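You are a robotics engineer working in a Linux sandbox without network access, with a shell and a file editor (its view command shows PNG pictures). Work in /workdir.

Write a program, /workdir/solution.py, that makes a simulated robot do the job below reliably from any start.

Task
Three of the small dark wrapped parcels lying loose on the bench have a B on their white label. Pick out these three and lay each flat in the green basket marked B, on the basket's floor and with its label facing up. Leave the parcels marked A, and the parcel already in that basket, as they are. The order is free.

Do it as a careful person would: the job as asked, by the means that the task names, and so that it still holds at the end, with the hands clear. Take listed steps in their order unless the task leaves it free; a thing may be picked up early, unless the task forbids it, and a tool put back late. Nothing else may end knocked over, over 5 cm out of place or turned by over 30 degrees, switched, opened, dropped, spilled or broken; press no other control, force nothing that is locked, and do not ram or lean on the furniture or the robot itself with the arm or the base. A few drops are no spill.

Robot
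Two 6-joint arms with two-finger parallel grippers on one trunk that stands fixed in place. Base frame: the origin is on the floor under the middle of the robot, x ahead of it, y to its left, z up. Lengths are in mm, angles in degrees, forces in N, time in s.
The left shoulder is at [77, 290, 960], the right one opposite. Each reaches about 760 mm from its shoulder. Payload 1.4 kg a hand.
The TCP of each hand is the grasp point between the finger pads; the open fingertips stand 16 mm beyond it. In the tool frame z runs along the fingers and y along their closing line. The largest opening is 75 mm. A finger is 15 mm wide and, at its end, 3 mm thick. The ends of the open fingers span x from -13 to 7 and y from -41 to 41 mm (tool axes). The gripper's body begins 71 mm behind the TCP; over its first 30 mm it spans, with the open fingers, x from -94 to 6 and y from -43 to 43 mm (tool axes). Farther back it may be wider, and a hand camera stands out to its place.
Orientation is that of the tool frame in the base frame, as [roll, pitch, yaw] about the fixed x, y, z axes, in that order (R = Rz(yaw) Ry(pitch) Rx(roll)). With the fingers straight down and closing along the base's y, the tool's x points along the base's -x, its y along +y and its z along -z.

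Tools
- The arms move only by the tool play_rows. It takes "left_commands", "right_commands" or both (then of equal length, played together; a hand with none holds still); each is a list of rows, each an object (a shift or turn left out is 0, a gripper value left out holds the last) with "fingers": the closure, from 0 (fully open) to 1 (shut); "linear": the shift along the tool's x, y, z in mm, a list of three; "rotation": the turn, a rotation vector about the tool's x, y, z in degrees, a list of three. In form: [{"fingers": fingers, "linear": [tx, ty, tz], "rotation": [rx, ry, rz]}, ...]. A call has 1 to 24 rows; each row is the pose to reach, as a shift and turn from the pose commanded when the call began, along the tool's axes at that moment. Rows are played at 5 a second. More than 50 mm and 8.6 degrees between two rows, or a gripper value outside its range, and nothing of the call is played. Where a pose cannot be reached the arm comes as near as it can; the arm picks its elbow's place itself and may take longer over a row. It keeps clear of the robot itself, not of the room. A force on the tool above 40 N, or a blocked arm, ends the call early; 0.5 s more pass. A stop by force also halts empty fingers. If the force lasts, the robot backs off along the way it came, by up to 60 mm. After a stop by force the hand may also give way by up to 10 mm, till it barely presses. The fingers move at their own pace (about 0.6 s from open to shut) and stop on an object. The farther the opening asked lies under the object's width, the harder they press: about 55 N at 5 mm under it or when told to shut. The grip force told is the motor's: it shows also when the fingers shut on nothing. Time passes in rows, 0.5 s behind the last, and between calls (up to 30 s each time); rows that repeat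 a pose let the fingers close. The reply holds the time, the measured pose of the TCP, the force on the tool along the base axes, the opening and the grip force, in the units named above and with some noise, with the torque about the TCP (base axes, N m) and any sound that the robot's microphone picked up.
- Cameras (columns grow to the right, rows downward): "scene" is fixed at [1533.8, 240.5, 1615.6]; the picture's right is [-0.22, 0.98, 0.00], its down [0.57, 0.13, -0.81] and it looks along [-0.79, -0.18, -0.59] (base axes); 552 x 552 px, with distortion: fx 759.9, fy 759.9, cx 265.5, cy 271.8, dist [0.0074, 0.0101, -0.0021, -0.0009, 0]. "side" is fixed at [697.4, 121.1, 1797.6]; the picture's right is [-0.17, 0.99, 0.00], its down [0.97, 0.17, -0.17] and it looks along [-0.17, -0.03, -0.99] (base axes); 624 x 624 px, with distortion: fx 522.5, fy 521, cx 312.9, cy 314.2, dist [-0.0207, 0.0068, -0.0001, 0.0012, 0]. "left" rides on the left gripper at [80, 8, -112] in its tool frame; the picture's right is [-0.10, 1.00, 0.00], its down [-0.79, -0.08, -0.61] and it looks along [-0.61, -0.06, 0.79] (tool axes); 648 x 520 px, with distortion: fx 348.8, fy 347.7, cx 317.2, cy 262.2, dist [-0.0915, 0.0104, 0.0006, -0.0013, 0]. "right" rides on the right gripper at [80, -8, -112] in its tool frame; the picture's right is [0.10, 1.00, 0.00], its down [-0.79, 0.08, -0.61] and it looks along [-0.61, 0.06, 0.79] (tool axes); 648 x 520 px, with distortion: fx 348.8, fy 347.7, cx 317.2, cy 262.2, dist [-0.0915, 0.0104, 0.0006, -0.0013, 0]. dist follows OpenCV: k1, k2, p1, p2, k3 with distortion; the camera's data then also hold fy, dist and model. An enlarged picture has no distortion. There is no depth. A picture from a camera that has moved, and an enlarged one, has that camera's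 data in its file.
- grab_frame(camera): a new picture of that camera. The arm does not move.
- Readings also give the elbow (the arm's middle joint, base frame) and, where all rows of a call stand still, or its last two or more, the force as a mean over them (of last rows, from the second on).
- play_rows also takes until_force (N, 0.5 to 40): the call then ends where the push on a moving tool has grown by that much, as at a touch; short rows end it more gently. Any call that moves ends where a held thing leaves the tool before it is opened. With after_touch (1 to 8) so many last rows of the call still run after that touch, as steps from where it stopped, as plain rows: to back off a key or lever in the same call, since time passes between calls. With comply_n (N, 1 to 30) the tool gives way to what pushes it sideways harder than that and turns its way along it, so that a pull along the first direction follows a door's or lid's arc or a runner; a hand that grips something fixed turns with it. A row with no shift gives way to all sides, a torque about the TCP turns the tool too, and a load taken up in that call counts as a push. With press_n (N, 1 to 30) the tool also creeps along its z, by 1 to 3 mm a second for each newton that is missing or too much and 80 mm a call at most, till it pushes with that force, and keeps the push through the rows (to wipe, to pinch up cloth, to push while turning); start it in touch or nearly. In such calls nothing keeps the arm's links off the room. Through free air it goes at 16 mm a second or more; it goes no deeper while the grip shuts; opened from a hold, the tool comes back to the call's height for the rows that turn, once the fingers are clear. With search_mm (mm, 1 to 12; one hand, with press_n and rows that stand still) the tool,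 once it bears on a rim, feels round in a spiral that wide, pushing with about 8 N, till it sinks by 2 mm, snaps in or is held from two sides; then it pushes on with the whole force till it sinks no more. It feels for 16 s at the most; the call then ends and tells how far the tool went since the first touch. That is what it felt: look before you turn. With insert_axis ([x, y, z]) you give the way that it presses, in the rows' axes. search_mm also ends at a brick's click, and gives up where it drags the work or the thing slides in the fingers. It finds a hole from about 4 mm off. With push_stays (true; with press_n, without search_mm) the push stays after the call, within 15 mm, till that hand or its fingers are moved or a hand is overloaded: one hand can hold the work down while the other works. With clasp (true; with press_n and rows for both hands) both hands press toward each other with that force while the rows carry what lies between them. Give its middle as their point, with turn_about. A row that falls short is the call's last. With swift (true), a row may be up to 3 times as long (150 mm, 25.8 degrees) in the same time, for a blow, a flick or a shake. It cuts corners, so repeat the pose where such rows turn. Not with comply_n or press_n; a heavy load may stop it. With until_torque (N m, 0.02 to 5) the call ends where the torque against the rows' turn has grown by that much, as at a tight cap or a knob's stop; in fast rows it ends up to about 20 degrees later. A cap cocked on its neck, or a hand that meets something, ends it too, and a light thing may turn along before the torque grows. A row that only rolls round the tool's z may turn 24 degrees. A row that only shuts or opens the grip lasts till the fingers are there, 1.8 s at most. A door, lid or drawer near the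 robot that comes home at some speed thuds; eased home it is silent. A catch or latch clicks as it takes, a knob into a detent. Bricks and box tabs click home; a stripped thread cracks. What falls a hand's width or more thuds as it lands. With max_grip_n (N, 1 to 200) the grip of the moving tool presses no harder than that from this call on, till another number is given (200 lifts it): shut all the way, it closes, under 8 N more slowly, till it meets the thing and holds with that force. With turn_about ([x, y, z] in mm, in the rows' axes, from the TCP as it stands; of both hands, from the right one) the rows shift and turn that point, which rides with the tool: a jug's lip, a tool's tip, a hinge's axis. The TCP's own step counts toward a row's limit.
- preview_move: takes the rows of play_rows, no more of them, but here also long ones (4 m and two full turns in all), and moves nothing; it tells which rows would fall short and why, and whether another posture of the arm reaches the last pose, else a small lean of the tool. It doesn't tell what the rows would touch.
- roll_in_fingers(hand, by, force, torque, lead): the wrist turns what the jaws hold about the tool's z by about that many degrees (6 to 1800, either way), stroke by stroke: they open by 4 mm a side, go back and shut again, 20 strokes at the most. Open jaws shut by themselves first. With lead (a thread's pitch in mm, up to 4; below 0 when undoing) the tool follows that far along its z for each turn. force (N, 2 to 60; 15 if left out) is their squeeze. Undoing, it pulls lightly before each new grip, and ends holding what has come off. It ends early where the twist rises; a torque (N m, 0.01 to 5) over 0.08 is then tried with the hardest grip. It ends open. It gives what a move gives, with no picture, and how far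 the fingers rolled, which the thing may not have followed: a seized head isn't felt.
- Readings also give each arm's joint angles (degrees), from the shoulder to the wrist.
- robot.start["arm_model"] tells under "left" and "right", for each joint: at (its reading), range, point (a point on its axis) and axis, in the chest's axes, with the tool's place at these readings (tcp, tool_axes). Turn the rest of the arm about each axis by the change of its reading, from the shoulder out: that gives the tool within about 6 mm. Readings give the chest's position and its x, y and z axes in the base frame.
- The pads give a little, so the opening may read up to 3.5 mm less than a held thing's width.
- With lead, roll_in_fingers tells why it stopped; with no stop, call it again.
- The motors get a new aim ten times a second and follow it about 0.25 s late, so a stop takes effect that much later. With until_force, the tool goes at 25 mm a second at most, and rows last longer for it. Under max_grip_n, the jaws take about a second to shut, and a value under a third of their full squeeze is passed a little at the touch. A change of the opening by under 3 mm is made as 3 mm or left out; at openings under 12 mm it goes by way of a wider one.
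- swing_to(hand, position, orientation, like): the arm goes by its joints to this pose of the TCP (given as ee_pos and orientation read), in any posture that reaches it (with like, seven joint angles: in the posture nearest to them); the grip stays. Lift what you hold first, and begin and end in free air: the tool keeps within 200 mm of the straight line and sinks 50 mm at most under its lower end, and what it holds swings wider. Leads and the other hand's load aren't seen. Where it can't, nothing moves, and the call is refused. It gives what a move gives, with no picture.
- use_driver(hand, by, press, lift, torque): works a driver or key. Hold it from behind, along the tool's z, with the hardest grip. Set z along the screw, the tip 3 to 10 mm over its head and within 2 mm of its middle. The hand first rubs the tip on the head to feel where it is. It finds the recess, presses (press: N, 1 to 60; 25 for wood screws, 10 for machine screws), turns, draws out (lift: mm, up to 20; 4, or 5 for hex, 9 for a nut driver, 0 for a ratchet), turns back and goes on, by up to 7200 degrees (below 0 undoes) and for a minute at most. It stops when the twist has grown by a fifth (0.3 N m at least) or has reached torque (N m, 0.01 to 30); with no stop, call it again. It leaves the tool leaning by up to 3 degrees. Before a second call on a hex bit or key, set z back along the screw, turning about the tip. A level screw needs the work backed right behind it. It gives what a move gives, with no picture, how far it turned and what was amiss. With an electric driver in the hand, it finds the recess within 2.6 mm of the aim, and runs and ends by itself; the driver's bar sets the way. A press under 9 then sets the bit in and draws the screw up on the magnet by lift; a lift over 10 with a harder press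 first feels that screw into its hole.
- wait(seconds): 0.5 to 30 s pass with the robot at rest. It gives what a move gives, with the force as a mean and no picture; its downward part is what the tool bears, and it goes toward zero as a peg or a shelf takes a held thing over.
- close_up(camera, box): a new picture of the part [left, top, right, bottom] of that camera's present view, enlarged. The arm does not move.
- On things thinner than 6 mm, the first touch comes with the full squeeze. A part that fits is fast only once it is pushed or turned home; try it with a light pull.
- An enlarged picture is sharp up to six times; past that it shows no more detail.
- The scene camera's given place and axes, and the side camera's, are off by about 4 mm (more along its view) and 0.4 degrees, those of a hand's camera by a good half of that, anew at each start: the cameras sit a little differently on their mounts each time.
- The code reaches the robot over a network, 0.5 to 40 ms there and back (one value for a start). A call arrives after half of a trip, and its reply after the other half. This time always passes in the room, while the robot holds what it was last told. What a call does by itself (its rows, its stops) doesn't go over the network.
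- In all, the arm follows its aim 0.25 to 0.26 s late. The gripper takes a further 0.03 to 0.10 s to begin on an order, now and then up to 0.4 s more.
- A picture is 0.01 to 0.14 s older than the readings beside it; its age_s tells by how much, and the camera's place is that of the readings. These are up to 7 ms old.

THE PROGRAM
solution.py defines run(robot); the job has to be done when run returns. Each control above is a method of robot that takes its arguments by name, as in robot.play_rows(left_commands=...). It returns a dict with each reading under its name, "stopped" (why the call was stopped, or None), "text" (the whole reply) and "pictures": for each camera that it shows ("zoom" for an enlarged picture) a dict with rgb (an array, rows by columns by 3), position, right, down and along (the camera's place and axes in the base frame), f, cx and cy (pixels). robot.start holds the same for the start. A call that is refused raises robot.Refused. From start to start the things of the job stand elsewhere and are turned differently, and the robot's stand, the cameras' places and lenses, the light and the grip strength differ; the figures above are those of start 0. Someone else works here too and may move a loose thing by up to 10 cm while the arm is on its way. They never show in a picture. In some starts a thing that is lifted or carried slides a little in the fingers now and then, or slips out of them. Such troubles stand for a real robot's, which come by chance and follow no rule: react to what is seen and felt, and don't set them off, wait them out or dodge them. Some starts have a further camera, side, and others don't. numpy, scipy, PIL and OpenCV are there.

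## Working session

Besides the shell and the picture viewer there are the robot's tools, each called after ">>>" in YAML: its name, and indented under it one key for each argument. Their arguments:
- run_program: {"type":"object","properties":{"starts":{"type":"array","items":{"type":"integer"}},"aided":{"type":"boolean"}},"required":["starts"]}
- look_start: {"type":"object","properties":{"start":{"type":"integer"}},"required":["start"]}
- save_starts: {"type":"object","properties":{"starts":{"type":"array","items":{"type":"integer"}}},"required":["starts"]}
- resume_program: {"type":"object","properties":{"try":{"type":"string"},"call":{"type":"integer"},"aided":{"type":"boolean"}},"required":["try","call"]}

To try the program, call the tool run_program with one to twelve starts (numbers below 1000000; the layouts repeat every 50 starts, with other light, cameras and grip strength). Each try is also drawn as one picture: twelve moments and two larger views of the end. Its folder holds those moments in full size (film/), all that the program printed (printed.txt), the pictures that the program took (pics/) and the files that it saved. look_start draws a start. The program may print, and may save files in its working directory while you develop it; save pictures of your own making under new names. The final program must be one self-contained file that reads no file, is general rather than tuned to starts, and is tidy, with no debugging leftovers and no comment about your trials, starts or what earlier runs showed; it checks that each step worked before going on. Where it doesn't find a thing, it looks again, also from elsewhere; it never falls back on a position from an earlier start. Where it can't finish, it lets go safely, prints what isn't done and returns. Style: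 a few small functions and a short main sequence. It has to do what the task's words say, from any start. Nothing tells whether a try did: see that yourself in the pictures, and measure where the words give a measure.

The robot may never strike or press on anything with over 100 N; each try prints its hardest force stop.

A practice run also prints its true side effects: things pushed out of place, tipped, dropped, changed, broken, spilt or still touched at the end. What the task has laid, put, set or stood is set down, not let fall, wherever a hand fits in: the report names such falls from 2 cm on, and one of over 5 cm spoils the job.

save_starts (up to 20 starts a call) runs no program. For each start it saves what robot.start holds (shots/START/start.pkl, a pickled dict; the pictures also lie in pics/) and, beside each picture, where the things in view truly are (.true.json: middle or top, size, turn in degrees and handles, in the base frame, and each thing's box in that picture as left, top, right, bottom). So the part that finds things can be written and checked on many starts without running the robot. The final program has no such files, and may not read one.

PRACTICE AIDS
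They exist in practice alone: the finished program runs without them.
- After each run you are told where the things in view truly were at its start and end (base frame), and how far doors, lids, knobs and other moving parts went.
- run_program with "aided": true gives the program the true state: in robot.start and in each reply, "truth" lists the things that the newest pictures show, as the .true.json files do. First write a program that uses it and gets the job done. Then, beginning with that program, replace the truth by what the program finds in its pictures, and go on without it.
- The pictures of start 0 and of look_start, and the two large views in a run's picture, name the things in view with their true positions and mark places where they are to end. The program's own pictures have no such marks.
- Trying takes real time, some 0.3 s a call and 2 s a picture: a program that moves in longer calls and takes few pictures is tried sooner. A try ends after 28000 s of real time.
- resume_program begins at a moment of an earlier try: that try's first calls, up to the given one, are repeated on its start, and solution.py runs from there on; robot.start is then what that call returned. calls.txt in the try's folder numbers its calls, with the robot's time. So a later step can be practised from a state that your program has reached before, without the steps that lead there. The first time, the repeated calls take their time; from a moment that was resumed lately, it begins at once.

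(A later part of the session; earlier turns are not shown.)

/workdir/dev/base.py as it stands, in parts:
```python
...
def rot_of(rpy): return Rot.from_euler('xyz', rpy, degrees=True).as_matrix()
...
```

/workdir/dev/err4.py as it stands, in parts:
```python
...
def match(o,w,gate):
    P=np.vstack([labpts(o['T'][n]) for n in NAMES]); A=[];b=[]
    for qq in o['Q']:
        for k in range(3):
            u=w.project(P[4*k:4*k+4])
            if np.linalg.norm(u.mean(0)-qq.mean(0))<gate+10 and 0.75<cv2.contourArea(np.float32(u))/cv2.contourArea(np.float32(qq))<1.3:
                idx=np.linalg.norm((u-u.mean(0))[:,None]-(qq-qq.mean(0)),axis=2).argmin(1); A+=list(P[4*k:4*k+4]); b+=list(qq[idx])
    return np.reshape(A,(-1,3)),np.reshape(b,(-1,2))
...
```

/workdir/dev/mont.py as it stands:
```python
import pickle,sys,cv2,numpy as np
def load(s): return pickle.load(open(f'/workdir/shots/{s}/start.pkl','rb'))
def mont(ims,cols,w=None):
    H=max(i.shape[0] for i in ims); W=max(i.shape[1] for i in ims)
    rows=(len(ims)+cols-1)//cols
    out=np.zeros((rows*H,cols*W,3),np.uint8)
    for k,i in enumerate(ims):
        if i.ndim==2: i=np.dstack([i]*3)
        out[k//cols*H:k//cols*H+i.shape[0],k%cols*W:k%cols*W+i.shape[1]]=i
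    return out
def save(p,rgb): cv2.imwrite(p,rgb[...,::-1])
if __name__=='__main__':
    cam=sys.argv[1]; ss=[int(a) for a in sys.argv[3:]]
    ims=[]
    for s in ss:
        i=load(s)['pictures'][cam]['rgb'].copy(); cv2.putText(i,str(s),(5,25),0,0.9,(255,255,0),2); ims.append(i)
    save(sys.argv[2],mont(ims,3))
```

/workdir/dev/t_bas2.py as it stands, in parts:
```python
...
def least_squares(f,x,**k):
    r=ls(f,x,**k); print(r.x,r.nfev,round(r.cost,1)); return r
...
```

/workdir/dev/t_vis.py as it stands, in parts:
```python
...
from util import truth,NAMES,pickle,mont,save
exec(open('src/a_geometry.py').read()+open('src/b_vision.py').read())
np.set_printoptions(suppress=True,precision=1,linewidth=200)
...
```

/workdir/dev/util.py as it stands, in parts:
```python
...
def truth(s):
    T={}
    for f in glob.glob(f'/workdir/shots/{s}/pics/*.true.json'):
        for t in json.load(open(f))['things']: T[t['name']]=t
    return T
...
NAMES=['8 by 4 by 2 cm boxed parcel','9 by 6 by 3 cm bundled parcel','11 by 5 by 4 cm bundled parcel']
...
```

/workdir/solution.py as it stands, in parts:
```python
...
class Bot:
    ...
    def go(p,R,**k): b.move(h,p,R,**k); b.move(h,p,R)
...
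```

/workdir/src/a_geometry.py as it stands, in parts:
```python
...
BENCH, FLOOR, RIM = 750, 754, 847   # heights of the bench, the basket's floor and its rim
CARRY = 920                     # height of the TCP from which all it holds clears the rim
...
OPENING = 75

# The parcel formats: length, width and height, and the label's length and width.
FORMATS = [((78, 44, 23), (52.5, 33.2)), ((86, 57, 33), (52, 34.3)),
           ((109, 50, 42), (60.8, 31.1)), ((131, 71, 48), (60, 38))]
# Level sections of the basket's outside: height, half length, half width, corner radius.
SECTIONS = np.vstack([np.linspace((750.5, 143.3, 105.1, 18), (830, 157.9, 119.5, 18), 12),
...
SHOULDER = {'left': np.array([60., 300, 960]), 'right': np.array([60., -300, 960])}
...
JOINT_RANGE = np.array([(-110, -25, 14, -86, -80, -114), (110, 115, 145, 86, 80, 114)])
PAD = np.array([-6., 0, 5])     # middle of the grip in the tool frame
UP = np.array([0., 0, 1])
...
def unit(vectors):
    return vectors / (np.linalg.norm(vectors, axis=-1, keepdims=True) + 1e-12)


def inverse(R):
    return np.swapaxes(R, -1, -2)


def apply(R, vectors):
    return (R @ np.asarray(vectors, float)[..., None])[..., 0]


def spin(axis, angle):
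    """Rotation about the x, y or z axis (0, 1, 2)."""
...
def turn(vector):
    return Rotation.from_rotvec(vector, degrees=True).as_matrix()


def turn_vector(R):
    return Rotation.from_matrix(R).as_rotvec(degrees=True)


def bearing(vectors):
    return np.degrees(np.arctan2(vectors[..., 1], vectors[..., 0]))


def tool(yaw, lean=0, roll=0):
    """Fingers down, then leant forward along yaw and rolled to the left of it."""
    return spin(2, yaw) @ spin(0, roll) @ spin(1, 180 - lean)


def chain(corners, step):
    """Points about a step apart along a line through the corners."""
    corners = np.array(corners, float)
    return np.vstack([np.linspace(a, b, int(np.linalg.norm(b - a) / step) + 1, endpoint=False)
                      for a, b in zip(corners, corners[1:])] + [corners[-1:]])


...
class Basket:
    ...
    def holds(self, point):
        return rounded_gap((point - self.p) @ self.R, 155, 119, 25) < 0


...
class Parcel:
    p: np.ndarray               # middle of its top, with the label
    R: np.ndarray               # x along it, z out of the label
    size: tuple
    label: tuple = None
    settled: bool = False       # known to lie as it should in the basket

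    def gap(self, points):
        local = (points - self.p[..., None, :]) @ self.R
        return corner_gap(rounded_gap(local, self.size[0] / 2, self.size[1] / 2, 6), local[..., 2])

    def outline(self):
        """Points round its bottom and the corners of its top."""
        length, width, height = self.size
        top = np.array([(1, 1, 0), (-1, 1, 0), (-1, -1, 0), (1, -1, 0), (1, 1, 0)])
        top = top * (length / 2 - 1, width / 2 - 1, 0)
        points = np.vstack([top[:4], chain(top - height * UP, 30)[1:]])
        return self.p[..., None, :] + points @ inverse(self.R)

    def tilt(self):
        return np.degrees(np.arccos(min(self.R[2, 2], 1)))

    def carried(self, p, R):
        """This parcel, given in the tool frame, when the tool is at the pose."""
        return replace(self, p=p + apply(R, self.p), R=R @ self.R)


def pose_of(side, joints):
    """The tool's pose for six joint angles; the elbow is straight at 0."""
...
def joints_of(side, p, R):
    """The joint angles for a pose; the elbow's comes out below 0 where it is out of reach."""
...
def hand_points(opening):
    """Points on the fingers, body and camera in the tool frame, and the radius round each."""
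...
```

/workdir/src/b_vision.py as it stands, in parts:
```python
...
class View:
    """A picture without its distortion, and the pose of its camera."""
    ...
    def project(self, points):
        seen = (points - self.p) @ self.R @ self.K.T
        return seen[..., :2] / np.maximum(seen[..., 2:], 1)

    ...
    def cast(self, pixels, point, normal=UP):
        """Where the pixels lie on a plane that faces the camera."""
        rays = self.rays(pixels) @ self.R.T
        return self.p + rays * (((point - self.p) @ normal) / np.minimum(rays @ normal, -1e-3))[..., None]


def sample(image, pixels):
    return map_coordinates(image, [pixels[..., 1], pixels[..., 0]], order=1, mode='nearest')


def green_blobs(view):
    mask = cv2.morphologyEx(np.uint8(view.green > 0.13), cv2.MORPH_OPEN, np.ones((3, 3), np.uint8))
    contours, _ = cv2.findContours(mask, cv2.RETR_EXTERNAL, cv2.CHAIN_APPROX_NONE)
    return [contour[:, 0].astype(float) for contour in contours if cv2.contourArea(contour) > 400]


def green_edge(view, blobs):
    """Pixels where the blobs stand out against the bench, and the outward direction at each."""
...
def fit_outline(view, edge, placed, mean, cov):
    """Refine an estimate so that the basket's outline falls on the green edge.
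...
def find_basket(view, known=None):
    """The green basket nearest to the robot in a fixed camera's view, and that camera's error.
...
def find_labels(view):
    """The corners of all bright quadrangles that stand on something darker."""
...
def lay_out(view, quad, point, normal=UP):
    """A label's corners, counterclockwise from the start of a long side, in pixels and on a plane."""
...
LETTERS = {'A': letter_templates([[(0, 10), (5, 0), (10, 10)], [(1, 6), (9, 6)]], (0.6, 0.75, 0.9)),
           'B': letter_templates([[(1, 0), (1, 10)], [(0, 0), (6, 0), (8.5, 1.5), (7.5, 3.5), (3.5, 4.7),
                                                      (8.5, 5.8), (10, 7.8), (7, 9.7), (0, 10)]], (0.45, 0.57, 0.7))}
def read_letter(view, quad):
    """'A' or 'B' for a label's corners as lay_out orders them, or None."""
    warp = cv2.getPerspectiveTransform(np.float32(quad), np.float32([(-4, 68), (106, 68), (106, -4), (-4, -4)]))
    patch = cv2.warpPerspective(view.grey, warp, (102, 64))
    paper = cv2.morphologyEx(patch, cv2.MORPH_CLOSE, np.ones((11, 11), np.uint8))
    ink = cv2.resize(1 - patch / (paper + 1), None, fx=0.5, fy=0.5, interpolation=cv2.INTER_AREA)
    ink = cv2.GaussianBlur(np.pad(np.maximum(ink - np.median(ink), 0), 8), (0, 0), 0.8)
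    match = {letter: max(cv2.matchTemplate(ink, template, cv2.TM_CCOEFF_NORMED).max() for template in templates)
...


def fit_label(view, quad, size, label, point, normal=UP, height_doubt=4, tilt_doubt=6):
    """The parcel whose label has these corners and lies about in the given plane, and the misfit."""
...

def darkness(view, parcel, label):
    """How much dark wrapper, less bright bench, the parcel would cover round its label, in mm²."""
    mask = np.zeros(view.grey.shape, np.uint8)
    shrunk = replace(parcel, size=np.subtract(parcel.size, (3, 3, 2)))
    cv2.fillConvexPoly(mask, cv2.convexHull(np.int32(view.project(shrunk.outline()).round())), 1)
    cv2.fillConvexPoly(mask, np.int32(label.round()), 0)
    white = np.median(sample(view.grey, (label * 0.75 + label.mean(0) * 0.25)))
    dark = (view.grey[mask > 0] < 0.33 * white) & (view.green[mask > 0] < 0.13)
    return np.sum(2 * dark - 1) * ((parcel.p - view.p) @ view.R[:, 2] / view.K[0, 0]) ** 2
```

View /workdir/view/patches.png

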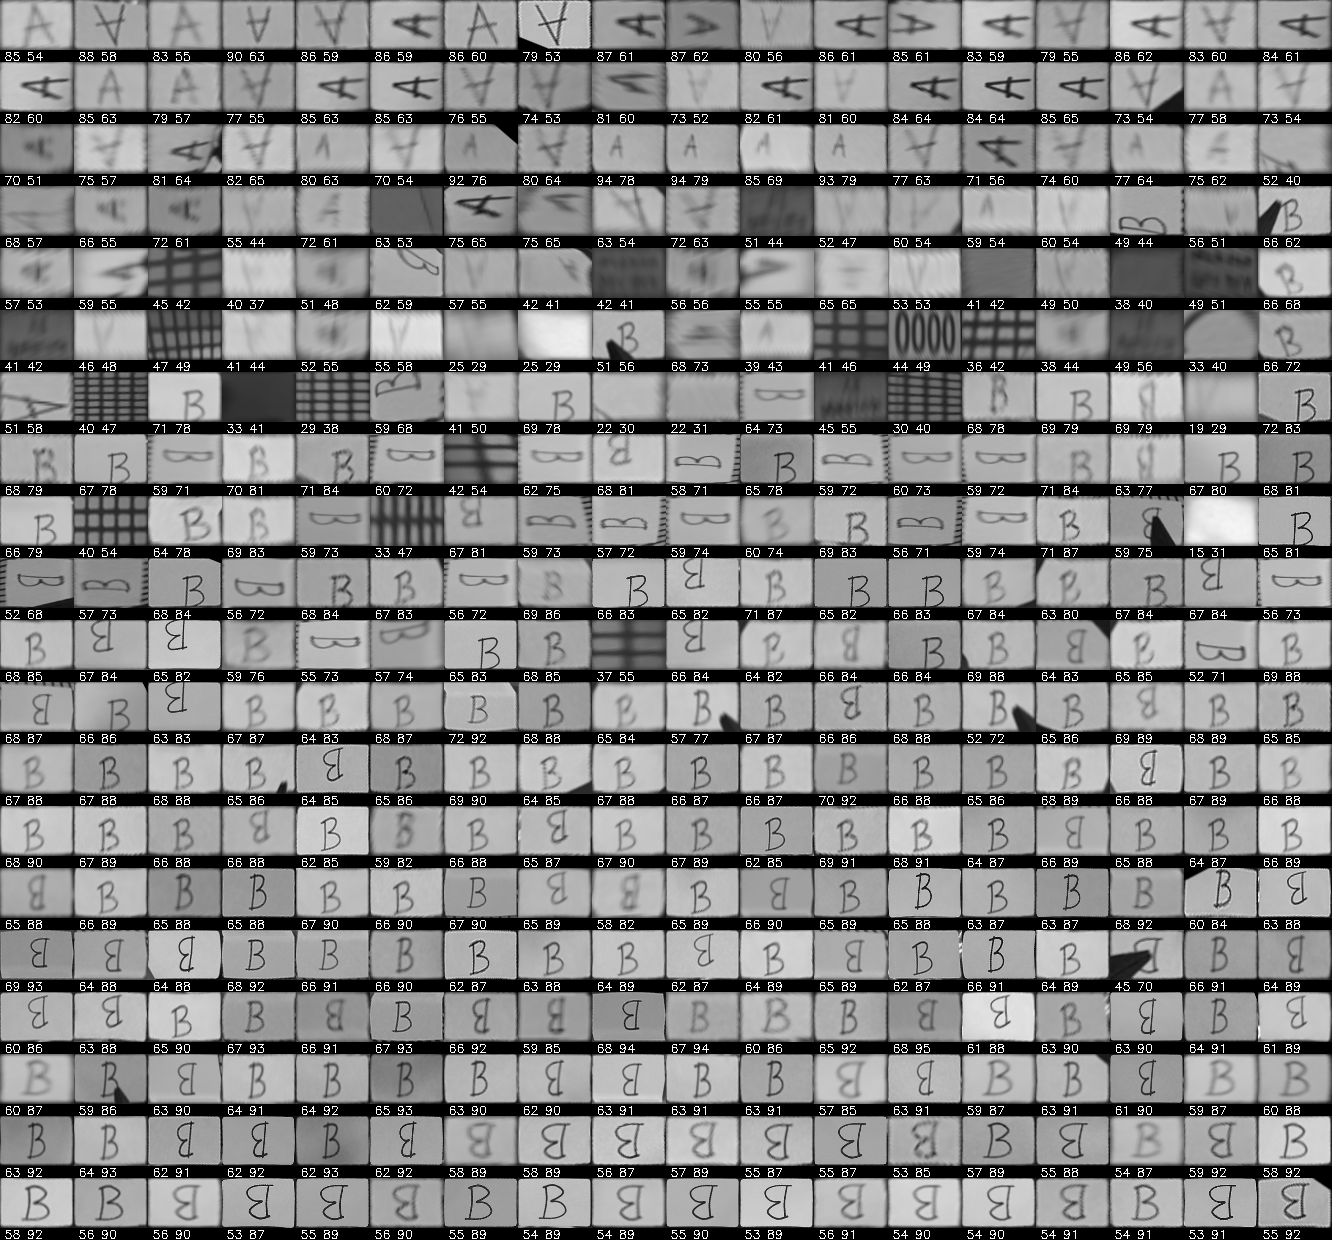

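```bash
cd /workdir && python - <<'EOF'
s=open('src/b_vision.py').read()
s=s.replace('''             for letter, templates in LETTERS.items()}
    return match
''','''             for letter, templates in LETTERS.items()}
    best = max(match, key=match.get)
    return best if match[best] > max(0.72, min(match.values()) + 0.05) else None
''')
open('src/b_vision.py','w').write(s)
EOF
cat > dev/t_id.py <<'EOF'
import sys,time; sys.path.insert(0,'dev')
from util import truth,NAMES,pickle,mont,save,rot_of
exec(open('src/a_geometry.py').read()+open('src/b_vision.py').read())
np.set_printoptions(suppress=True,precision=1,linewidth=200)
PRI=np.array([1.5,3,3,4,3,3,8,8,4.]); PN=np.array([.3]*6+[1.5]*3)
for s in map(int,sys.argv[1:]):
    st,log=pickle.load(open(f'runs/004_start{s}/log.pkl','rb')); T=truth(s); c0=np.r_[T['basket']['centre'][:2],0]
    B,e=find_basket(View(st['pictures']['scene'])); E={'scene':e,'side':find_basket(View(st['pictures']['side']),B)[1]}
    A={h:[np.zeros(9),np.diag(PRI**2)] for h in SHOULDER}
    TT=[(np.array(T[n]['centre'])+[0,0,T[n]['size'][2]/2],T[n]['yaw']) for n in NAMES]+[(c0+[85,36,802],90)]
    for n,k,r in log:
        if n=='play_rows': last=r
        for c,pic in r.get('pictures',{}).items():
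            v=View(pic); h=k['camera']
            if h in E: v.p=v.p+E[h][:3]; v.R=turn(E[h][3:])@v.R; o=h
            else:
                p0,R0=np.array(last[h+'_ee_pos']),rot_of(last[h+'_orientation']); q=joints_of(h,p0,R0); cp,cR=R0.T@(v.p-p0),R0.T@v.R
                def placed(x):
                    p,R=pose_of(h,q+x[:6]); return p+x[6:]+R@cp,R@cR,B
                ed=green_edge(v,green_blobs(v)); t=time.time(); x0=A[h][0]
                x,cov,ag=fit_outline(v,ed,placed,x0,A[h][1]+np.diag(PN**2)); A[h]=[x,cov]; v.p,v.R,_=placed(x)
                d=pose_of(h,q+x[:6])[0]+x[6:]-pose_of(h,q+x0[:6])[0]-x0[6:]
                o=f'{h} {p0.round()} {ag}/{len(ed[0])} dTCP {d} t{time.time()-t:.1f}'
            for qd in find_labels(v):
                qd,C=lay_out(v,qd,783*UP); e=np.linalg.norm(C-np.roll(C,-1,0),axis=1)
                if e.min()<20 or e.max()>110 or read_letter(v,qd)!='B': continue
                base=FLOOR if B.holds(C.mean(0)) else BENCH
                F=[fit_label(v,qd,sz,lb,(base+sz[2]-1)*UP) for sz,lb in FORMATS]; D=[darkness(v,f[0],qd) for f in F]
                i=int(np.argmin([np.linalg.norm(F[j][0].p-(B.p-c0)-TT[j][0]) for j in range(4)])); err=F[i][0].p-(B.p-c0)-TT[i][0]
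                o+=f'\n      {i if np.linalg.norm(err)<25 else "?"} err{err} yaw{(bearing(F[i][0].R[:,0])-TT[i][1]+90)%180-90:.1f} tilt{F[i][0].tilt():.1f} mis{np.array([f[1] for f in F])} dark{np.array(D)/1000}'
                if i==3: o+=f' {np.linalg.norm(np.diff(v.cast(qd,801*UP),axis=0),axis=1)}'
            print(o)
EOF
python dev/t_id.py 28 | cut -c1-170
```

```text
scene
      2 err[-0.7 -0.9 -1.3] yaw-0.0 tilt1.0 mis[10.2 10.   0.4  3.7] dark[ 1.3  2.1  3.1 -1. ]
      ? err[76.4 -9.2  4.4] yaw10.1 tilt24.3 mis[17.7 16.9 11.1  7.5] dark[-0.5 -2.1 -2.6 -7.2] [76.6 42.7 74.6]
      3 err[-4.  -4.4 -5.5] yaw1.0 tilt12.8 mis[7.8 7.5 4.2 6.2] dark[1.1 2.4 2.7 1.8] [64.6 35.  68.2]
      1 err[ 2.2  1.5 -1.3] yaw-0.6 tilt0.8 mis[1.1 0.7 2.7 6. ] dark[ 1.6  2.2  1.3 -2.4]
      0 err[ 2.8  7.6 -1.7] yaw-2.4 tilt2.7 mis[1.7 2.  4.3 8.1] dark[-1.1 -2.8 -3.8 -8.1]
scene
      2 err[-0.4 -1.  -2.1] yaw-0.3 tilt1.3 mis[15.9 15.5  0.6  4.4] dark[1.4 2.  3.1 0.5]
      3 err[  0.    2.1 -16.9] yaw5.0 tilt28.6 mis[10.9 10.6  5.9  9.8] dark[1.1 2.3 2.7 1.5] [64.5 34.9 68.1]
      ? err[ 71.3 -17.3  16.2] yaw10.8 tilt26.0 mis[26.7 25.7 16.3 10.2] dark[-0.6 -2.1 -2.6 -7. ] [76.1 42.3 74.6]
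      1 err[ 2.3  0.2 -0.7] yaw-1.2 tilt0.6 mis[ 2.6  2.1  3.8 10. ] dark[ 1.5  2.4  1.6 -1.5]
      0 err[ 3.1  8.2 -2.8] yaw-3.0 tilt3.5 mis[ 3.3  3.8  7.3 13.9] dark[-0.9 -2.5 -3.5 -7.6]
scene
scene
      1 err[ 2.6  1.  -1.7] yaw-0.4 tilt0.5 mis[ 4.3  3.8  7.1 22.2] dark[ 1.6  2.3  1.6 -1.2]
scene
      2 err[ 0.5  0.  -5.3] yaw-0.5 tilt1.1 mis[22.6 21.9  1.8  5.8] dark[ 1.6  1.8  3.2 -0.4]
side
      2 err[-0.8 -0.2 -1.6] yaw-0.1 tilt1.1 mis[10.5 10.6  0.5  3.6] dark[ 0.6 -0.3  0.7 -3.7]
      1 err[ 1.4 -1.  -1.2] yaw-0.0 tilt1.0 mis[1.6 0.4 6.2 8.1] dark[ 1.1  2.1  0.6 -2.2]
      0 err[ 2.3  4.  -1.4] yaw-1.4 tilt2.0 mis[1.4 2.  4.7 8.2] dark[ 0.2 -0.7 -1.4 -5.4]
      ? err[ 62.4 -30.7  26.1] yaw-4.1 tilt40.4 mis[33.6 33.3 24.6 23.5] dark[-1.1 -1.9 -3.1 -5.5] [72.8 35.  75.8]
      3 err[-5.7 -5.7  7.6] yaw-2.0 tilt27.3 mis[19.  18.8 10.4  9.8] dark[0.2 0.9 1.4 0.5] [68.  35.1 63.3]
side
      2 err[-0.7 -0.6 -4.1] yaw0.1 tilt2.2 mis[17.3 17.3  1.6  4.2] dark[ 0.7 -0.   1.2 -3.2]
      ? err[-4.8 -3.5 26.6] yaw-2.5 tilt33.0 mis[32.3 31.9 18.  15.1] dark[0.6 1.8 1.8 0.6] [67.4 34.8 63.4]
      0 err[ 2.6  4.3 -0.8] yaw-1.3 tilt3.3 mis[ 3.1  3.6  5.7 13.5] dark[ 0.4 -0.2 -0.5 -3. ]
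      ? err[ 60.2 -22.9  83.1] yaw-3.4 tilt46.5 mis[56.5 55.5 41.1 37.6] dark[-1.3 -1.9 -3.  -5.5] [72.7 35.1 75.4]
side
      0 err[2.9 4.5 0.4] yaw-0.9 tilt5.7 mis[ 6.7  7.5  8.8 27.1] dark[ 0.4 -0.5 -1.1 -4.6]
side
      1 err[ 1.8 -0.2 -2.2] yaw0.1 tilt1.1 mis[ 2.8  1.1 10.3 24.1] dark[ 1.   2.3  0.7 -0.8]
side
      2 err[-1.1 -2.2 -9.6] yaw-0.3 tilt2.0 mis[28.5 28.2  2.7  5.2] dark[ 0.6 -0.   1.4 -2.9]
left [400. 201. 965.] 141/200 dTCP [-4.1  5.3 11.5] t0.1
      1 err[5.  0.9 4.1] yaw-0.7 tilt1.5 mis[5.3 2.  5.3 6. ] dark[ 1.   2.1  0.9 -1.4]
      0 err[2.5 6.5 6.1] yaw-1.5 tilt0.6 mis[3.4 1.7 4.  8.6] dark[ 0.8 -0.3 -1.  -4.8]
      ? err[-27.8   8.7  19. ] yaw-3.8 tilt6.0 mis[17.6 15.9 10.8  7.6] dark[1.1 1.1 0.7 0.5] [68.5 37.4 63.9]
left [448. 102. 950.] 159/220 dTCP [-1.9 -2.5 -5.2] t0.1
      ? err[-28.9   4.3  21.3] yaw-1.3 tilt6.9 mis[18.6 16.7 10.5  8.2] dark[ 0.6  0.  -0.1 -2.6] [68.9 37.1 63.4]
      0 err[3.5 5.7 4.9] yaw-0.9 tilt1.6 mis[ 2.9  2.6  4.6 10.8] dark[ 0.7  0.5  0.4 -1.3]
      ? err[-56.3  27.7 109. ] yaw64.4 tilt13.9 mis[40.9 37.7 38.2 31.2] dark[-0.9 -1.9 -1.6 -3.2] [92.4 86.7 91.5]
left [518.  76. 948.] 119/211 dTCP [-1.3 -2.6 -2.4] t0.1
      ? err[-26.4   4.1  22.3] yaw-1.2 tilt8.9 mis[18.9 17.  11.   9. ] dark[ 0.7 -0.1 -0.  -3. ] [69.  36.5 63.5]
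      ? err[-44.8  24.  106.8] yaw64.3 tilt16.8 mis[39.5 36.3 36.9 30.3] dark[-0.9 -2.1 -1.9 -3.6] [89.3 90.  92.1]
left [524.  82. 953.] 107/204 dTCP [ 1.  -2.5 -1. ] t0.1
      1 err[ 2.7 -2.6  3. ] yaw-0.8 tilt0.5 mis[4.7 2.5 1.9 8.1] dark[ 1.8  2.6  1.3 -2.1]
      ? err[-26.   -5.2  21.8] yaw1.5 tilt9.9 mis[19.3 17.5  9.7  9.3] dark[ 0.8 -0.1  0.4 -3.3] [69.  36.8 64.2]
      ? err[ 13.4 -19.   67.5] yaw-21.7 tilt26.3 mis[31.  28.7 25.  21. ] dark[-1.9 -3.6 -4.5 -7.4] [90.7 91.2 85.8]
left [519.  79. 950.] 169/220 dTCP [ 2.2  5.7 -2.1] t0.1
      ? err[-17.    6.7  17.1] yaw-3.3 tilt9.9 mis[18.  15.9 11.8  8.8] dark[ 0.9  0.5  0.2 -2.4] [68.9 36.3 62.6]
left [503.  33. 937.] 137/228 dTCP [ 4.9 -0.1  0.3] t0.1
      ? err[ 44.8 -14.   50.9] yaw-45.1 tilt42.8 mis[28.6 26.  26.  19.4] dark[-1.9 -3.8 -4.1 -8.2] [90.4 77.  84.3]
      3 err[-15.7   2.7  16.1] yaw-3.6 tilt11.6 mis[17.9 15.9 10.4  8.4] dark[ 1.1  0.5  0.7 -0.6] [64.4 35.1 67.2]
left [528.  28. 912.] 117/240 dTCP [-1.7  0.8 -1. ] t0.1
      ? err[-24.9   3.6  18.6] yaw1.0 tilt8.0 mis[17.3 15.5  9.8  9.3] dark[ 0.8 -0.1 -0.2 -3.4] [68.8 36.8 63.3]
left [549. 251. 910.] 89/147 dTCP [-0.3 -0.7  1. ] t0.0
      0 err[5.  5.4 0.1] yaw-1.9 tilt2.6 mis[ 4.4  3.8 13.9 13.4] dark[ 1.2  0.6  0.2 -1.9]
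      3 err[-12.3   8.    7. ] yaw-6.2 tilt5.5 mis[13.5 11.   9.1  4.9] dark[-0.5 -1.7 -2.4 -4.6] [67.9 36.4 61.5]
left [451. 250. 892.] 42/84 dTCP [-0.7 -0.3 -0.6] t0.0
      1 err[-2.  -3.7 -3.9] yaw-0.6 tilt0.4 mis[ 3.6  1.4  6.9 10.1] dark[ 1.5  2.2  1.  -0.7]
      0 err[-2.2  3.7 -1.4] yaw-3.0 tilt3.6 mis[ 3.1  3.2 11.4 13. ] dark[ 1.1  0.1  0.2 -2.9]
left [449. 298. 907.] 60/146 dTCP [ 1.4 -0.4  3.3] t0.1
      1 err[2.  0.1 0.1] yaw-0.3 tilt0.4 mis[3.8 1.  3.9 7.3] dark[ 1.2  1.8  0.8 -1.3]
      ? err[-23.2  14.5  14. ] yaw-5.0 tilt5.3 mis[16.6 14.4 10.9  7.3] dark[ 0.3 -1.1 -1.7 -3.2] [69.2 36.7 62.2]
      0 err[2.4 6.8 2.2] yaw-1.9 tilt2.3 mis[ 2.8  2.4  7.8 11.7] dark[ 1.   0.1 -0.4 -3.5]
left [402. 201. 954.] 137/189 dTCP [-0.2  1.7  2.5] t0.1
      1 err[ 3.3 -1.   0.6] yaw-0.6 tilt0.8 mis[4.  0.8 4.2 7.2] dark[ 1.   2.1  0.9 -1.4]
      0 err[2.3 5.6 3.4] yaw-1.5 tilt1.2 mis[2.5 1.6 4.2 9.6] dark[ 0.8 -0.2 -1.  -4.7]
      ? err[-29.   32.7  88.8] yaw59.4 tilt15.9 mis[37.9 34.8 35.9 28.3] dark[-1.2 -2.  -1.6 -2.3] [100.4  88.4  97.1]
right [ 405. -204.  964.] 141/202 dTCP [-6.9 -8.4 -9.1] t0.1
      2 err[-2.   0.3 -2.1] yaw-0.6 tilt0.7 mis[3.7 3.7 0.5 9.1] dark[ 1.5  1.3  2.6 -0.2]
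right [448. -97. 952.] 186/277 dTCP [-2.7 -0.2  6.4] t0.1
      2 err[ 0.1  0.6 -3.2] yaw-0.6 tilt0.3 mis[ 4.8  5.2  0.8 10.9] dark[1.1 1.4 2.5 0.6]
      3 err[-4.2 -6.9 -0.6] yaw7.1 tilt11.9 mis[12.4 10.9  3.9  4.3] dark[ 1.4  1.1  1.9 -0.1] [69.5 36.8 65.4]
      ? err[ 26.5 -43.7  58.3] yaw-0.8 tilt25.1 mis[29.2 26.9 23.  18.7] dark[-1.5 -3.1 -3.8 -7.1] [88.8 80.2 85.5]
      1 err[5.6 6.5 0.8] yaw0.4 tilt2.8 mis[3.1 1.2 2.  7. ] dark[ 1.7  2.6  1.6 -0.4]
right [516. -77. 952.] 116/220 dTCP [-2.5  3.4 -0.2] t0.1
      3 err[ 1.4 -6.3 -2.8] yaw7.0 tilt13.9 mis[12.2 10.6  3.7  4.8] dark[ 1.5  1.3  2.3 -0.1] [69.5 36.7 65.3]
      ? err[ 29.9 -44.7  58.8] yaw-1.1 tilt22.5 mis[28.2 25.8 22.1 17.9] dark[-1.5 -3.1 -3.8 -6.9] [90.6 79.5 86.2]
      2 err[ 5.6  0.2 -6.4] yaw-0.2 tilt0.8 mis[ 6.8  6.3  1.9 10. ] dark[ 1.1  1.   1.1 -0.8]
right [522. -83. 948.] 103/186 dTCP [-1.2 -2.2  0.5] t0.1
      3 err[ -9.  -11.5   7.6] yaw7.2 tilt13.1 mis[16.  14.5  5.9  7.5] dark[ 1.4  0.7  2.  -2.1] [68.1 36.2 63.8]
      2 err[ 8.7 -3.7 -7.8] yaw0.7 tilt3.1 mis[7.2 5.9 2.3 7.3] dark[-0.9 -2.3 -2.4 -6.1]
right [519. -78. 948.] 185/235 dTCP [-4.6  2.5  2.6] t0.1
right [527. -16. 937.] 143/217 dTCP [-2.5  0.7 -0.1] t0.1
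      3 err[  4.9   2.  -12.5] yaw5.6 tilt16.7 mis[11.2 10.   4.   7.3] dark[1.8 2.1 3.3 1.3] [68.4 35.4 65. ]
right [501. -44. 916.] 139/206 dTCP [3.4 0.1 0.2] t0.1
      3 err[-6.6 -5.7 -0.2] yaw6.8 tilt10.5 mis[12.5 10.8  4.3  5.1] dark[ 1.4  1.   1.7 -0.8] [69.3 36.9 65.5]
right [ 549. -255.  908.] 71/156 dTCP [-2.4  1.  -1.2] t0.0
      2 err[ 0.4 -1.7 -0.1] yaw-0.3 tilt0.4 mis[9.5 7.9 0.6 4.9] dark[1.7 2.1 2.9 0.5]
right [ 450. -249.  892.] 44/73 dTCP [ 2.8 -2.6  1.5] t0.1
right [ 450. -297.  907.] 51/133 dTCP [-0.7  2.8  0.8] t0.1
      3 err[ 12.1  12.5 -14.6] yaw4.8 tilt9.3 mis[7.7 5.8 3.  5.4] dark[2.2 2.1 2.6 2. ] [68.3 36.7 66.6]
right [ 401. -204.  958.] 137/204 dTCP [ 5.5 -2.2 -2. ] t0.1
      2 err[ 0.4 -0.9  1.4] yaw-0.8 tilt1.3 mis[4.5 3.8 1.  7.8] dark[1.4 1.4 2.6 0. ]
      ? err[-40.7 -94.  103.3] yaw-72.7 tilt10.4 mis[41.5 38.3 39.3 31.5] dark[-1.  -1.4 -0.8 -1.2] [89.7 81.4 81.9]
```

```bash
cd /workdir
cat > dev/t_res.py <<'EOF'
import sys,time; sys.path.insert(0,'dev')
from util import truth,NAMES,pickle,mont,save,rot_of
exec(open('src/a_geometry.py').read()+open('src/b_vision.py').read())
np.set_printoptions(suppress=True,precision=1,linewidth=200)
O=[]
for s in (1,2,5,28):
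    st,log=pickle.load(open(f'runs/004_start{s}/log.pkl','rb'))
    B,e=find_basket(View(st['pictures']['scene'])); E={'scene':e,'side':find_basket(View(st['pictures']['side']),B)[1]}
    for n,k,r in log:
        if n=='close_up':
            v=View(r['pictures']['zoom']); h=k['camera']; v.p=v.p+E[h][:3]; v.R=turn(E[h][3:])@v.R; v.p=(v.p-B.p)@B.R; v.R=B.R.T@v.R
            for qd in find_labels(v):
                qd,C=lay_out(v,qd,800*UP)
                if np.linalg.norm(C.mean(0)-[85,36,800])<20 and np.linalg.norm(C[0]-C[1])>50:
                    if C[0,1]>C[1,1]: qd=np.roll(qd,2,0); C=np.roll(C,2,0)
                    O.append((v,qd)); print(s,h,C[:,:2].ravel())
r=least_squares(lambda x:np.concatenate([(v.project(x.reshape(4,3))-q).ravel() for v,q in O]),np.tile([85,36,800.],4),loss='soft_l1'); print(r.x.reshape(4,3))
EOF
python dev/t_res.py
```

```text
1 scene [94.1 -2.4 98.3 65.1 64.  59.1 60.3 -4.6]
1 side [94.9 -2.6 99.4 65.  64.  58.6 59.7 -4.7]
2 scene [94.6 -3.4 99.3 65.9 64.5 59.5 60.  -3.4]
2 side [94.7 -3.4 99.8 64.8 64.7 58.6 59.3 -5.2]
5 scene [94.3 -2.4 98.4 65.1 64.6 59.3 61.6 -3.5]
5 side [94.5 -2.4 99.1 64.7 65.  61.4 60.2 -3.7]
28 scene [95.  -1.8 99.5 66.2 64.8 59.8 60.2 -4.7]
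28 side [94.3 -1.5 98.4 65.9 64.1 59.4 60.1 -3.9]
[[ 94.5  -2.4 800.5]
 [ 99.   65.4 800.8]
 [ 64.4  59.4 799.9]
 [ 60.2  -4.5 798.8]]
```

```bash
cd /workdir && python - <<'EOF'
s=open('src/a_geometry.py').read()
s=s.replace('''# The parcel formats: length, width and height, and the label's length and width.
FORMATS = [((78, 44, 23), (52.5, 33.2)), ((86, 57, 33), (52, 34.3)),
           ((109, 50, 42), (60.8, 31.1)), ((131, 71, 48), (60, 38))]
''','''# Parcel formats: length, width and height, and the label's length and width.
LOOSE_FORMATS = [((78, 44, 23), (52.5, 33.2)), ((86, 57, 33), (52, 34.3)), ((109, 50, 42), (60.8, 31.1))]
RESIDENT_FORMAT = ((131, 71, 48), (66, 35))     # the parcel that lies in the basket already
''')
s=s.replace("    settled: bool = False       # known to lie as it should in the basket\n",
"    state: str = 'loose'        # then 'released' and 'settled'; or 'resident' or 'other'\n")
s=s.replace('''def chain(corners, step):''','''def between(start, end, fraction):
    """The pose at that fraction of the straight way from one pose to another."""
    return (start[0] + fraction * (end[0] - start[0]),
            turn(fraction * turn_vector(end[1] @ inverse(start[1]))) @ start[1])


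def chain(corners, step):''')
open('src/a_geometry.py','w').write(s)
s=open('src/b_vision.py').read()
a=s.index('def darkness(')
s=s[:a]+'''def wrapper(view, quad):
    """1 where the picture is as dark as a wrapper beside this label, 0 where green, else -1."""
    white = np.median(sample(view.grey, np.linspace(quad, quad.mean(0), 5)[1:3]))
    return np.where(view.green > 0.13, 0, np.where(view.grey < 0.36 * white, 1, -1))


def identify(view, quad, formats, support):
    """The parcel with this label, in the format that best fits the label and the dark shape round it."""
    def score(parcel, misfit):
        mask = np.zeros(dark.shape, np.uint8)
        body = replace(parcel, size=np.subtract(parcel.size, (3, 3, 2))).outline()
        cv2.fillConvexPoly(mask, cv2.convexHull(np.int32(view.project(body).round())), 1)
        cv2.fillConvexPoly(mask, np.int32(quad.round()), 0)
        mm_per_pixel = (parcel.p - view.p) @ view.R[:, 2] / view.K[0, 0]
        return dark[mask > 0].sum() * mm_per_pixel ** 2 - 120 * misfit

    dark = wrapper(view, quad)
    fits = [fit_label(view, quad, size, label, (support + size[2] - 1) * UP) for size, label in formats]
    return max(fits, key=lambda fit: score(*fit))[0]


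def labels_on_wrappers(view):
    """Each label of a likely size that has something dark round it, and its corners in the room."""
    for quad in find_labels(view):
        quad, corners = lay_out(view, quad, (BENCH + 35) * UP)
        sides = np.linalg.norm(corners - np.roll(corners, 1, 0), axis=1)
        if sides.min() > 20 and sides.max() < 95:
            wider = corners + 4 * unit(corners - corners.mean(0))
            ring = view.project(chain([*wider, wider[0]], 5))
            if np.mean(sample(wrapper(view, quad).astype(float), ring) > 0) > 0.45:
                yield quad, corners


'''
open('src/b_vision.py','w').write(s)
EOF
cat > src/c_plan.py <<'EOF'
# ---------------------------------------------------------------- planning

def risk(margin):
    """What it costs to leave only that margin, in mm or degrees."""
    return 10 * np.exp(-np.maximum(margin, 0) / 3) - 4 * np.minimum(margin, 0)


def within_reach(arm, p, R, most=28):
    """The pose, tilted away from the shoulder just as far as the arm needs to reach it."""
    radial = spin(2, bearing(p - SHOULDER[arm.side]))
    tilts = np.arange(0, most + 1, 4).reshape((-1,) + (1,) * (p.ndim - 1))
    options = radial @ spin(1, -tilts) @ inverse(radial) @ R
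    best = np.argmax(np.minimum(arm.slack(p, options), 12) - tilts / 20, 0)
    return p, np.take_along_axis(options, np.asarray(best)[None, ..., None, None], 0)[0]


def above(arm, p, R):
    """The pose at carrying height from which the fingers come down edgewise to this one."""
    way = UP - R[..., 2:, 1] * R[..., :, 1]
    return within_reach(arm, p + way * (CARRY - p[..., 2:]) / way[..., 2:], R)


def descent_cost(arm, pose, opening, things, held=None):
    """The risk in coming down to the poses between the things, with or without a held parcel."""
    points, radii = hand_points(opening)
    if held:
        load = held.outline()
        points, radii = np.vstack([points, load]), np.r_[radii, np.zeros(len(load))]
    top = above(arm, *pose)
    gap = np.full(len(pose[0]), 50.)
    for fraction in (0, 0.1, 0.22, 0.36, 0.52, 0.7):
        p, R = between(pose, top, fraction)
        placed = p[:, None] + points @ inverse(R)
        for thing in things:
            if isinstance(thing, Basket) or fraction < 0.4:
                gap = np.minimum(gap, (thing.gap(placed) - radii).min(1))
    return risk(gap) + risk(np.minimum(arm.slack(*pose), arm.slack(*top)))


def minimise(cost, low, high, rounds=100):
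    """Search a box for the least cost; each row of the bounds is a group of unknowns."""
    rng = np.random.default_rng(0)
    x = rng.uniform(low, high, (1500,) + low.shape)
    costs = cost(x)
    for done in range(rounds):
        if done % 20 == 0:
            keep = np.argsort(costs)[:120] if done == 0 else np.argsort(costs)[:60].repeat(2)
            x, costs = x[keep], costs[keep]
        spread = 0.3 * 0.02 ** rng.random((len(x), 1, 1)) * (high - low)
        group = rng.integers(len(low), size=(len(x), 1, 1)) == np.arange(len(low))[:, None]
        trial = np.clip(x + group * spread * rng.normal(size=x.shape), low, high)
        trial_costs = cost(trial)
        x = np.where((trial_costs < costs)[:, None, None], trial, x)
        costs = np.minimum(costs, trial_costs)
    return x[np.argmin(costs)]


@dataclass
class Grasp:
    cost: float
    pose: tuple
    opening: float
    held: Parcel                # as it will lie in the tool frame


def plan_grasp(arm, parcel, basket, things):
    """The best grip across the parcel's width, with a lean that will also suit the basket."""
    length, width, height = parcel.size
    flip, lean, roll, skew, offset, room = np.array(list(product(
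        (0, 180), range(-15, 41, 5), range(-15, 16, 5), (-8, 0, 8), (-10, 0, 10), (6, 9, 13))), float).T
    opening = np.minimum(width + 2 * room, OPENING)
    frame = parcel.R @ spin(2, flip)
    R = frame @ tool(skew, lean, roll)
    pads = np.c_[offset, 0 * offset, np.full(len(offset), 13 - 0.7 * height)]
    p = parcel.p + apply(frame, pads) - R @ PAD
    suited = np.clip((np.linalg.norm((basket.p - SHOULDER[arm.side])[:2]) - 480) / 7, 10, 28)
    lowest_tip = 0.3 * height - (opening / 2 + 3) * np.abs(np.sin(np.radians(roll)))
    cost = (((lean - suited) / 18) ** 2 + (roll / 16) ** 2 + (skew / 14) ** 2 + (offset / 18) ** 2
            + np.maximum(2 - lowest_tip, 0) / 4 + (OPENING - opening) / 80)
    p = p + np.maximum(3 - lowest_tip, 0)[:, None] * UP
    near = arm.slack(p, R) > 0
    cost[~near] = 99
    if near.any():
        cost[near] += descent_cost(arm, (p[near], R[near]), opening[near], [basket, parcel, *things])
    best = np.argmin(cost)
    turned = inverse(tool(0, lean[best]))
    held = replace(parcel, p=PAD - turned @ pads[best], R=turned)
    return Grasp(cost[best], (p[best], R[best]), opening[best], held)


def slot_poses(held, basket, x):
    """For rows of x, y, yaw, lean and roll: the tool's poses as the held parcel touches the floor,
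    the parcel once it lies flat, and how far its middle sinks when it is let go."""
    R = tool(*x[:, 2:].T)
    parcel = held.carried(np.zeros(3), R)
    bottom = parcel.p - held.size[2] * parcel.R[..., 2]
    sink = bottom[:, 2] - parcel.outline()[..., 2].min(1)
    spot = basket.p + x[:, :2] @ basket.R[:, :2].T + FLOOR * UP
    flat = replace(held, p=spot + held.size[2] * UP, R=spin(2, bearing(parcel.R[..., 0])), state='released')
    return (spot + sink[:, None] * UP - bottom, R), flat, sink


def plan_slot(loads, basket, things):
    """Where to set down the first of the (arm, held parcel) loads so that the others fit in after it.

    Returns the tool's pose and the parcel as it will lie.
    """
    def cost(x):
        total, earlier = 0, []
        for (arm, held), slot in zip(loads, x.swapaxes(0, 1)):
            pose, flat, sink = slot_poses(held, basket, slot)
            total += descent_cost(arm, pose, held.size[1] + 10, [basket, *things, *earlier], held)
            total += (sink / 8) ** 2
            earlier.append(flat)
        return total

    low, high = (np.tile(bound, (len(loads), 1)) for bound in ((-115, -80, -130, -15, -20), (115, 80, 130, 50, 20)))
    (p, R), flat, _ = slot_poses(loads[0][1], basket, minimise(cost, low, high)[:1])
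    return (p[0], R[0]), replace(flat, p=flat.p[0], R=flat.R[0])


def plan_slide(arm, parcel, basket, things):
    """The poses between which shut fingers on its top draw a parcel to where it can be gripped."""
    def poses(x):
        shift, R = np.c_[x[:, :2], 0 * x[:, 0]], tool(*x[:, 2:].T)
        p = parcel.p - 0.3 * parcel.size[2] * unit(shift) - R @ (5, 0, 16)
        return shift, p, R

    def cost(x):
        shift, p, R = poses(x[:, 0])
        total = np.linalg.norm(shift, axis=1) / 100 + (x[:, 0, 3] / 50) ** 2 + (x[:, 0, 4] / 40) ** 2
        for fraction in (0, 0.5, 1):
            total += descent_cost(arm, (p + fraction * shift, R), 0, [basket, *things])
        for fraction in (0.35, 0.7, 1):
            moved = parcel.outline() + fraction * shift[:, None]
            gap = np.min([thing.gap(moved).min(1) for thing in [basket, *things]], 0)
            total += risk(gap / 2) / 2
        goal = parcel.p + shift
        too_far = np.linalg.norm((goal - SHOULDER[arm.side])[:, :2], axis=1) - 500
        too_near = basket.p[0] - 120 - goal[:, 0]       # the bench is only known to reach so far
        return (total + np.maximum(50 - gap, 0) / 5 + np.maximum(too_far, 0) / 30
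                + np.maximum(too_near, 0) / 5 * (shift[:, 0] < 0))

    best = minimise(cost, np.array([(-160, -160, -130, 5, -35)]), np.array([(160, 160, 130, 55, 35)]), 60)
    shift, p, R = poses(best)
    return (p[0], R[0]), (p[0] + shift[0], R[0])


EOF
cat > dev/t_plan.py <<'EOF'
import sys,time; sys.path.insert(0,'dev')
from util import truth,NAMES,pickle,mont,save,rot_of
exec(open('src/a_geometry.py').read()+open('src/c_plan.py').read())
np.set_printoptions(suppress=True,precision=0,linewidth=200)
class A:
    def __init__(s,side): s.side=side
    def slack(s,p,R):
        q=joints_of(s.side,p,R); return np.minimum(q-JOINT_RANGE[0],JOINT_RANGE[1]-q).min(-1)
arms={h:A(h) for h in SHOULDER}
def ang(R):
    y=R[:,1]; roll=np.degrees(np.arcsin(y[2])); yaw=bearing(y)-90; M=spin(0,-roll)@spin(2,-yaw)@R; return np.array([(yaw+180)%360-180,np.degrees(np.arctan2(M[0,2],-M[2,2])),roll])
mini=minimise
def minimise(cost,*a):
    global LC; x=mini(cost,*a); LC=cost(x[None])[0]; return x
for s in map(int,sys.argv[1:]):
    T=truth(s); B=Basket(np.r_[T['basket']['centre'][:2],0.],np.eye(3))
    res=Parcel(B.p+[79.5,29.5,801],spin(2,86),*RESIDENT_FORMAT)
    P=[Parcel(np.r_[T[n]['centre'][:2],750+f[0][2]],spin(2,T[n]['yaw']),*f) for n,f in zip(NAMES,LOOSE_FORMATS)]
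    H=[arms['left'],arms['left'],arms['right']]; t=time.time(); o=f'{s} {B.p[:2]}'
    G=[]
    for i,(p,a) in enumerate(zip(P,H)):
        others=[q for q in P if q is not p] ; g=plan_grasp(a,p,B,others); o+=f' | g{g.cost:.1f} {ang(g.pose[1])[1:]}'
        if g.cost>5:
            a0,a1=plan_slide(a,p,B,others[1:]); p.p=p.p+a1[0]-a0[0]; g=plan_grasp(a,p,B,others[1:]); o+=f' SLIDE {(a1[0]-a0[0])[:2]} {ang(a0[1])} c{LC:.1f} -> g{g.cost:.1f}'
        G.append(g)
    o+=f' t{time.time()-t:.1f}\n    '; t=time.time(); things=[res]
    for i in range(3):
        pose,flat=plan_slot([(a,g.held) for a,g in zip(H[i:],G[i:])],B,things); things.append(flat)
        sink=(G[i].held.carried(*pose).p-flat.size[2]*G[i].held.carried(*pose).R[:,2])[2]-FLOOR
        o+=f' | c{LC:.1f} {(flat.p-B.p)[:2]} {ang(pose[1])} sink{sink:.0f}'
    print(o,f't{time.time()-t:.1f}',flush=True)
EOF
(python dev/t_plan.py 0 3 7 9 10 11 16 17 > /tmp/a1.txt 2>&1 & python dev/t_plan.py 18 19 22 23 25 26 28 2 > /tmp/a2.txt 2>&1; wait); cat /tmp/a1.txt /tmp/a2.txt
```

```text
0 [640. -20.] | g0.2 [25.  0.] | g5.6 [ 40. -15.] SLIDE [-137.    2.] [ 92.   5. -29.] c2.0 -> g0.6 | g0.2 [25.  0.] t1.4
     | c10.8 [-88.  68.] [-6. 28. 18.] sink9 | c9.4 [-75. -48.] [-15.  37.   4.] sink10 | c4.3 [-9. 25.] [ 57.  35. -13.] sink15 t4.0
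3 [640.  30.] | g0.3 [25.  0.] | g99.0 [-15. -15.] SLIDE [-135.   47.] [ 84.  10. -31.] c2.1 -> g1.0 | g0.2 [25.  0.] t1.3
     | c17.6 [-95. -15.] [-15.  18. -18.] sink11 | c12.1 [-61.  51.] [ 5. 28.  1.] sink6 | c2.8 [-14. -43.] [ 88.  28. -18.] sink10 t4.1
7 [640. -70.] | g5.3 [ 35. -15.] SLIDE [ 7. 43.] [69.  6. -3.] c0.6 -> g0.2 | g4.2 [ 15. -10.] | g0.2 [20.  0.] t1.2
     | c22.6 [-70.  32.] [-7. 38. -5.] sink7 | c10.7 [-73.  34.] [-13.  35.  -3.] sink16 | c0.2 [-73. -50.] [-1. 20. -2.] sink1 t4.0
9 [640. -20.] | g0.3 [30.  0.] | g99.0 [-15. -15.] SLIDE [-142.   10.] [ 73.   7. -33.] c2.2 -> g0.6 | g0.4 [25.  5.] t1.3
     | c18.5 [-78. -46.] [-14.  37.   5.] sink6 | c7.8 [-52.  45.] [-75.  24.   9.] sink6 | c5.2 [ 10. -46.] [ 82.  30. -19.] sink12 t4.1
10 [640. -70.] | g0.2 [30.  0.] | g99.0 [-15. -15.] SLIDE [-160.   79.] [  7.  55. -19.] c4.4 -> g0.5 | g0.4 [20. -5.] t1.2
     | c19.3 [-95.  19.] [-14.  23. -18.] sink11 | c6.2 [-30.  56.] [-80.  34.  12.] sink9 | c0.5 [-72. -60.] [-6. 20. -6.] sink3 t4.1
11 [640. -70.] | g0.3 [30.  0.] | g1.2 [35.  5.] | g0.3 [20.  0.] t0.3
     | c24.2 [-84. -13.] [-18.  40. -19.] sink13 | c6.7 [-70.  57.] [-15.  32.  11.] sink8 | c2.1 [  6. -41.] [ 84.  23. -17.] sink9 t4.3
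16 [590. -70.] | g0.3 [25.  0.] | g1.9 [25. 10.] | g0.3 [10.  0.] t0.4
     | c7.7 [ 9. 47.] [-84.  34.  20.] sink13 | c1.1 [-76.  47.] [-86.  27.   0.] sink2 | c0.2 [-52. -46.] [ 0. 10.  1.] sink1 t4.2
17 [590.  30.] | g0.7 [25.  0.] | g2.7 [ 30. -10.] | g0.3 [25.  0.] t0.2
     | c7.7 [-94.  73.] [10. 26. 20.] sink8 | c2.1 [  1. -40.] [-64.  30.  16.] sink8 | c0.3 [-88. -33.] [97. 26.  1.] sink1 t4.1
18 [640. -20.] | g0.2 [25.  0.] | g3.3 [40. 10.] | g0.2 [25.  0.] t0.3
     | c14.7 [-74.  -6.] [11. 43.  3.] sink13 | c10.1 [ -2. -50.] [-55.  48.  -0.] sink6 | c1.2 [-75.  67.] [-1. 27. 12.] sink7 t4.1
19 [540. -70.] | g0.3 [15.  0.] | g6.6 [ 30. -15.] SLIDE [-106.   43.] [ 63.   7. -28.] c1.7 -> g0.6 | g0.3 [15.  0.] t1.3
     | c8.4 [-86. -10.] [  4.  14. -12.] sink5 | c3.0 [-7. 47.] [-84.  15.  14.] sink7 | c0.7 [-17. -60.] [12. 15. -9.] sink4 t4.2
22 [540. -20.] | g0.3 [20.  0.] | g0.8 [20.  0.] | g2.1 [20. 15.] t0.2
     | c6.5 [  0. -55.] [-24.  29. -10.] sink9 | c2.2 [-89. -48.] [ 2. 22. -8.] sink5 | c0.1 [-71.  45.] [-1. 20.  1.] sink1 t4.1
23 [640. -70.] | g0.2 [30.  0.] | g0.5 [30.  0.] | g0.8 [10.  5.] t0.2
     | c16.3 [-16.  47.] [-88.  41.  15.] sink13 | c5.1 [-87.  39.] [-1. 31. -2.] sink2 | c0.5 [-72. -43.] [ 0. 14.  1.] sink4 t4.0
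25 [540. -70.] | g0.2 [20.  0.] | g1.8 [15. 10.] | g0.3 [5. 0.] t0.3
     | c12.4 [-19.  39.] [-107.   20.    8.] sink3 | c5.7 [-89.  51.] [-7. 26.  2.] sink9 | c0.1 [-68. -44.] [-2.  6. -1.] sink1 t4.2
26 [540. -20.] | g0.6 [20. -5.] | g0.6 [15.  0.] | g1.9 [25. 10.] t0.3
     | c9.2 [ 5. 32.] [-108.   14.   18.] sink10 | c1.5 [-80.  31.] [-2. 15. 10.] sink5 | c0.3 [-64. -55.] [-5. 25. -3.] sink2 t4.3
28 [540. -20.] | g0.9 [10. -5.] | g0.5 [15.  0.] | g11.7 [25. 15.] SLIDE [ -1. -38.] [-71.   5.  11.] c0.6 -> g0.2 t1.3
     | c12.3 [-73.  43.] [ 2.  9. -1.] sink1 | c3.8 [ -2. -23.] [-65.  21.  13.] sink11 | c0.7 [-86. -42.] [91.  7. -0.] sink3 t4.3
2 [540. -20.] | g0.2 [15.  0.] | g0.6 [15.  0.] | g0.2 [15.  0.] t0.3
     | c5.7 [-7. 46.] [-105.   15.   13.] sink5 | c1.9 [-47. -46.] [-105.   16.   10.] sink5 | c1.0 [-90.  36.] [68. 12.  6.] sink5 t4.1
```

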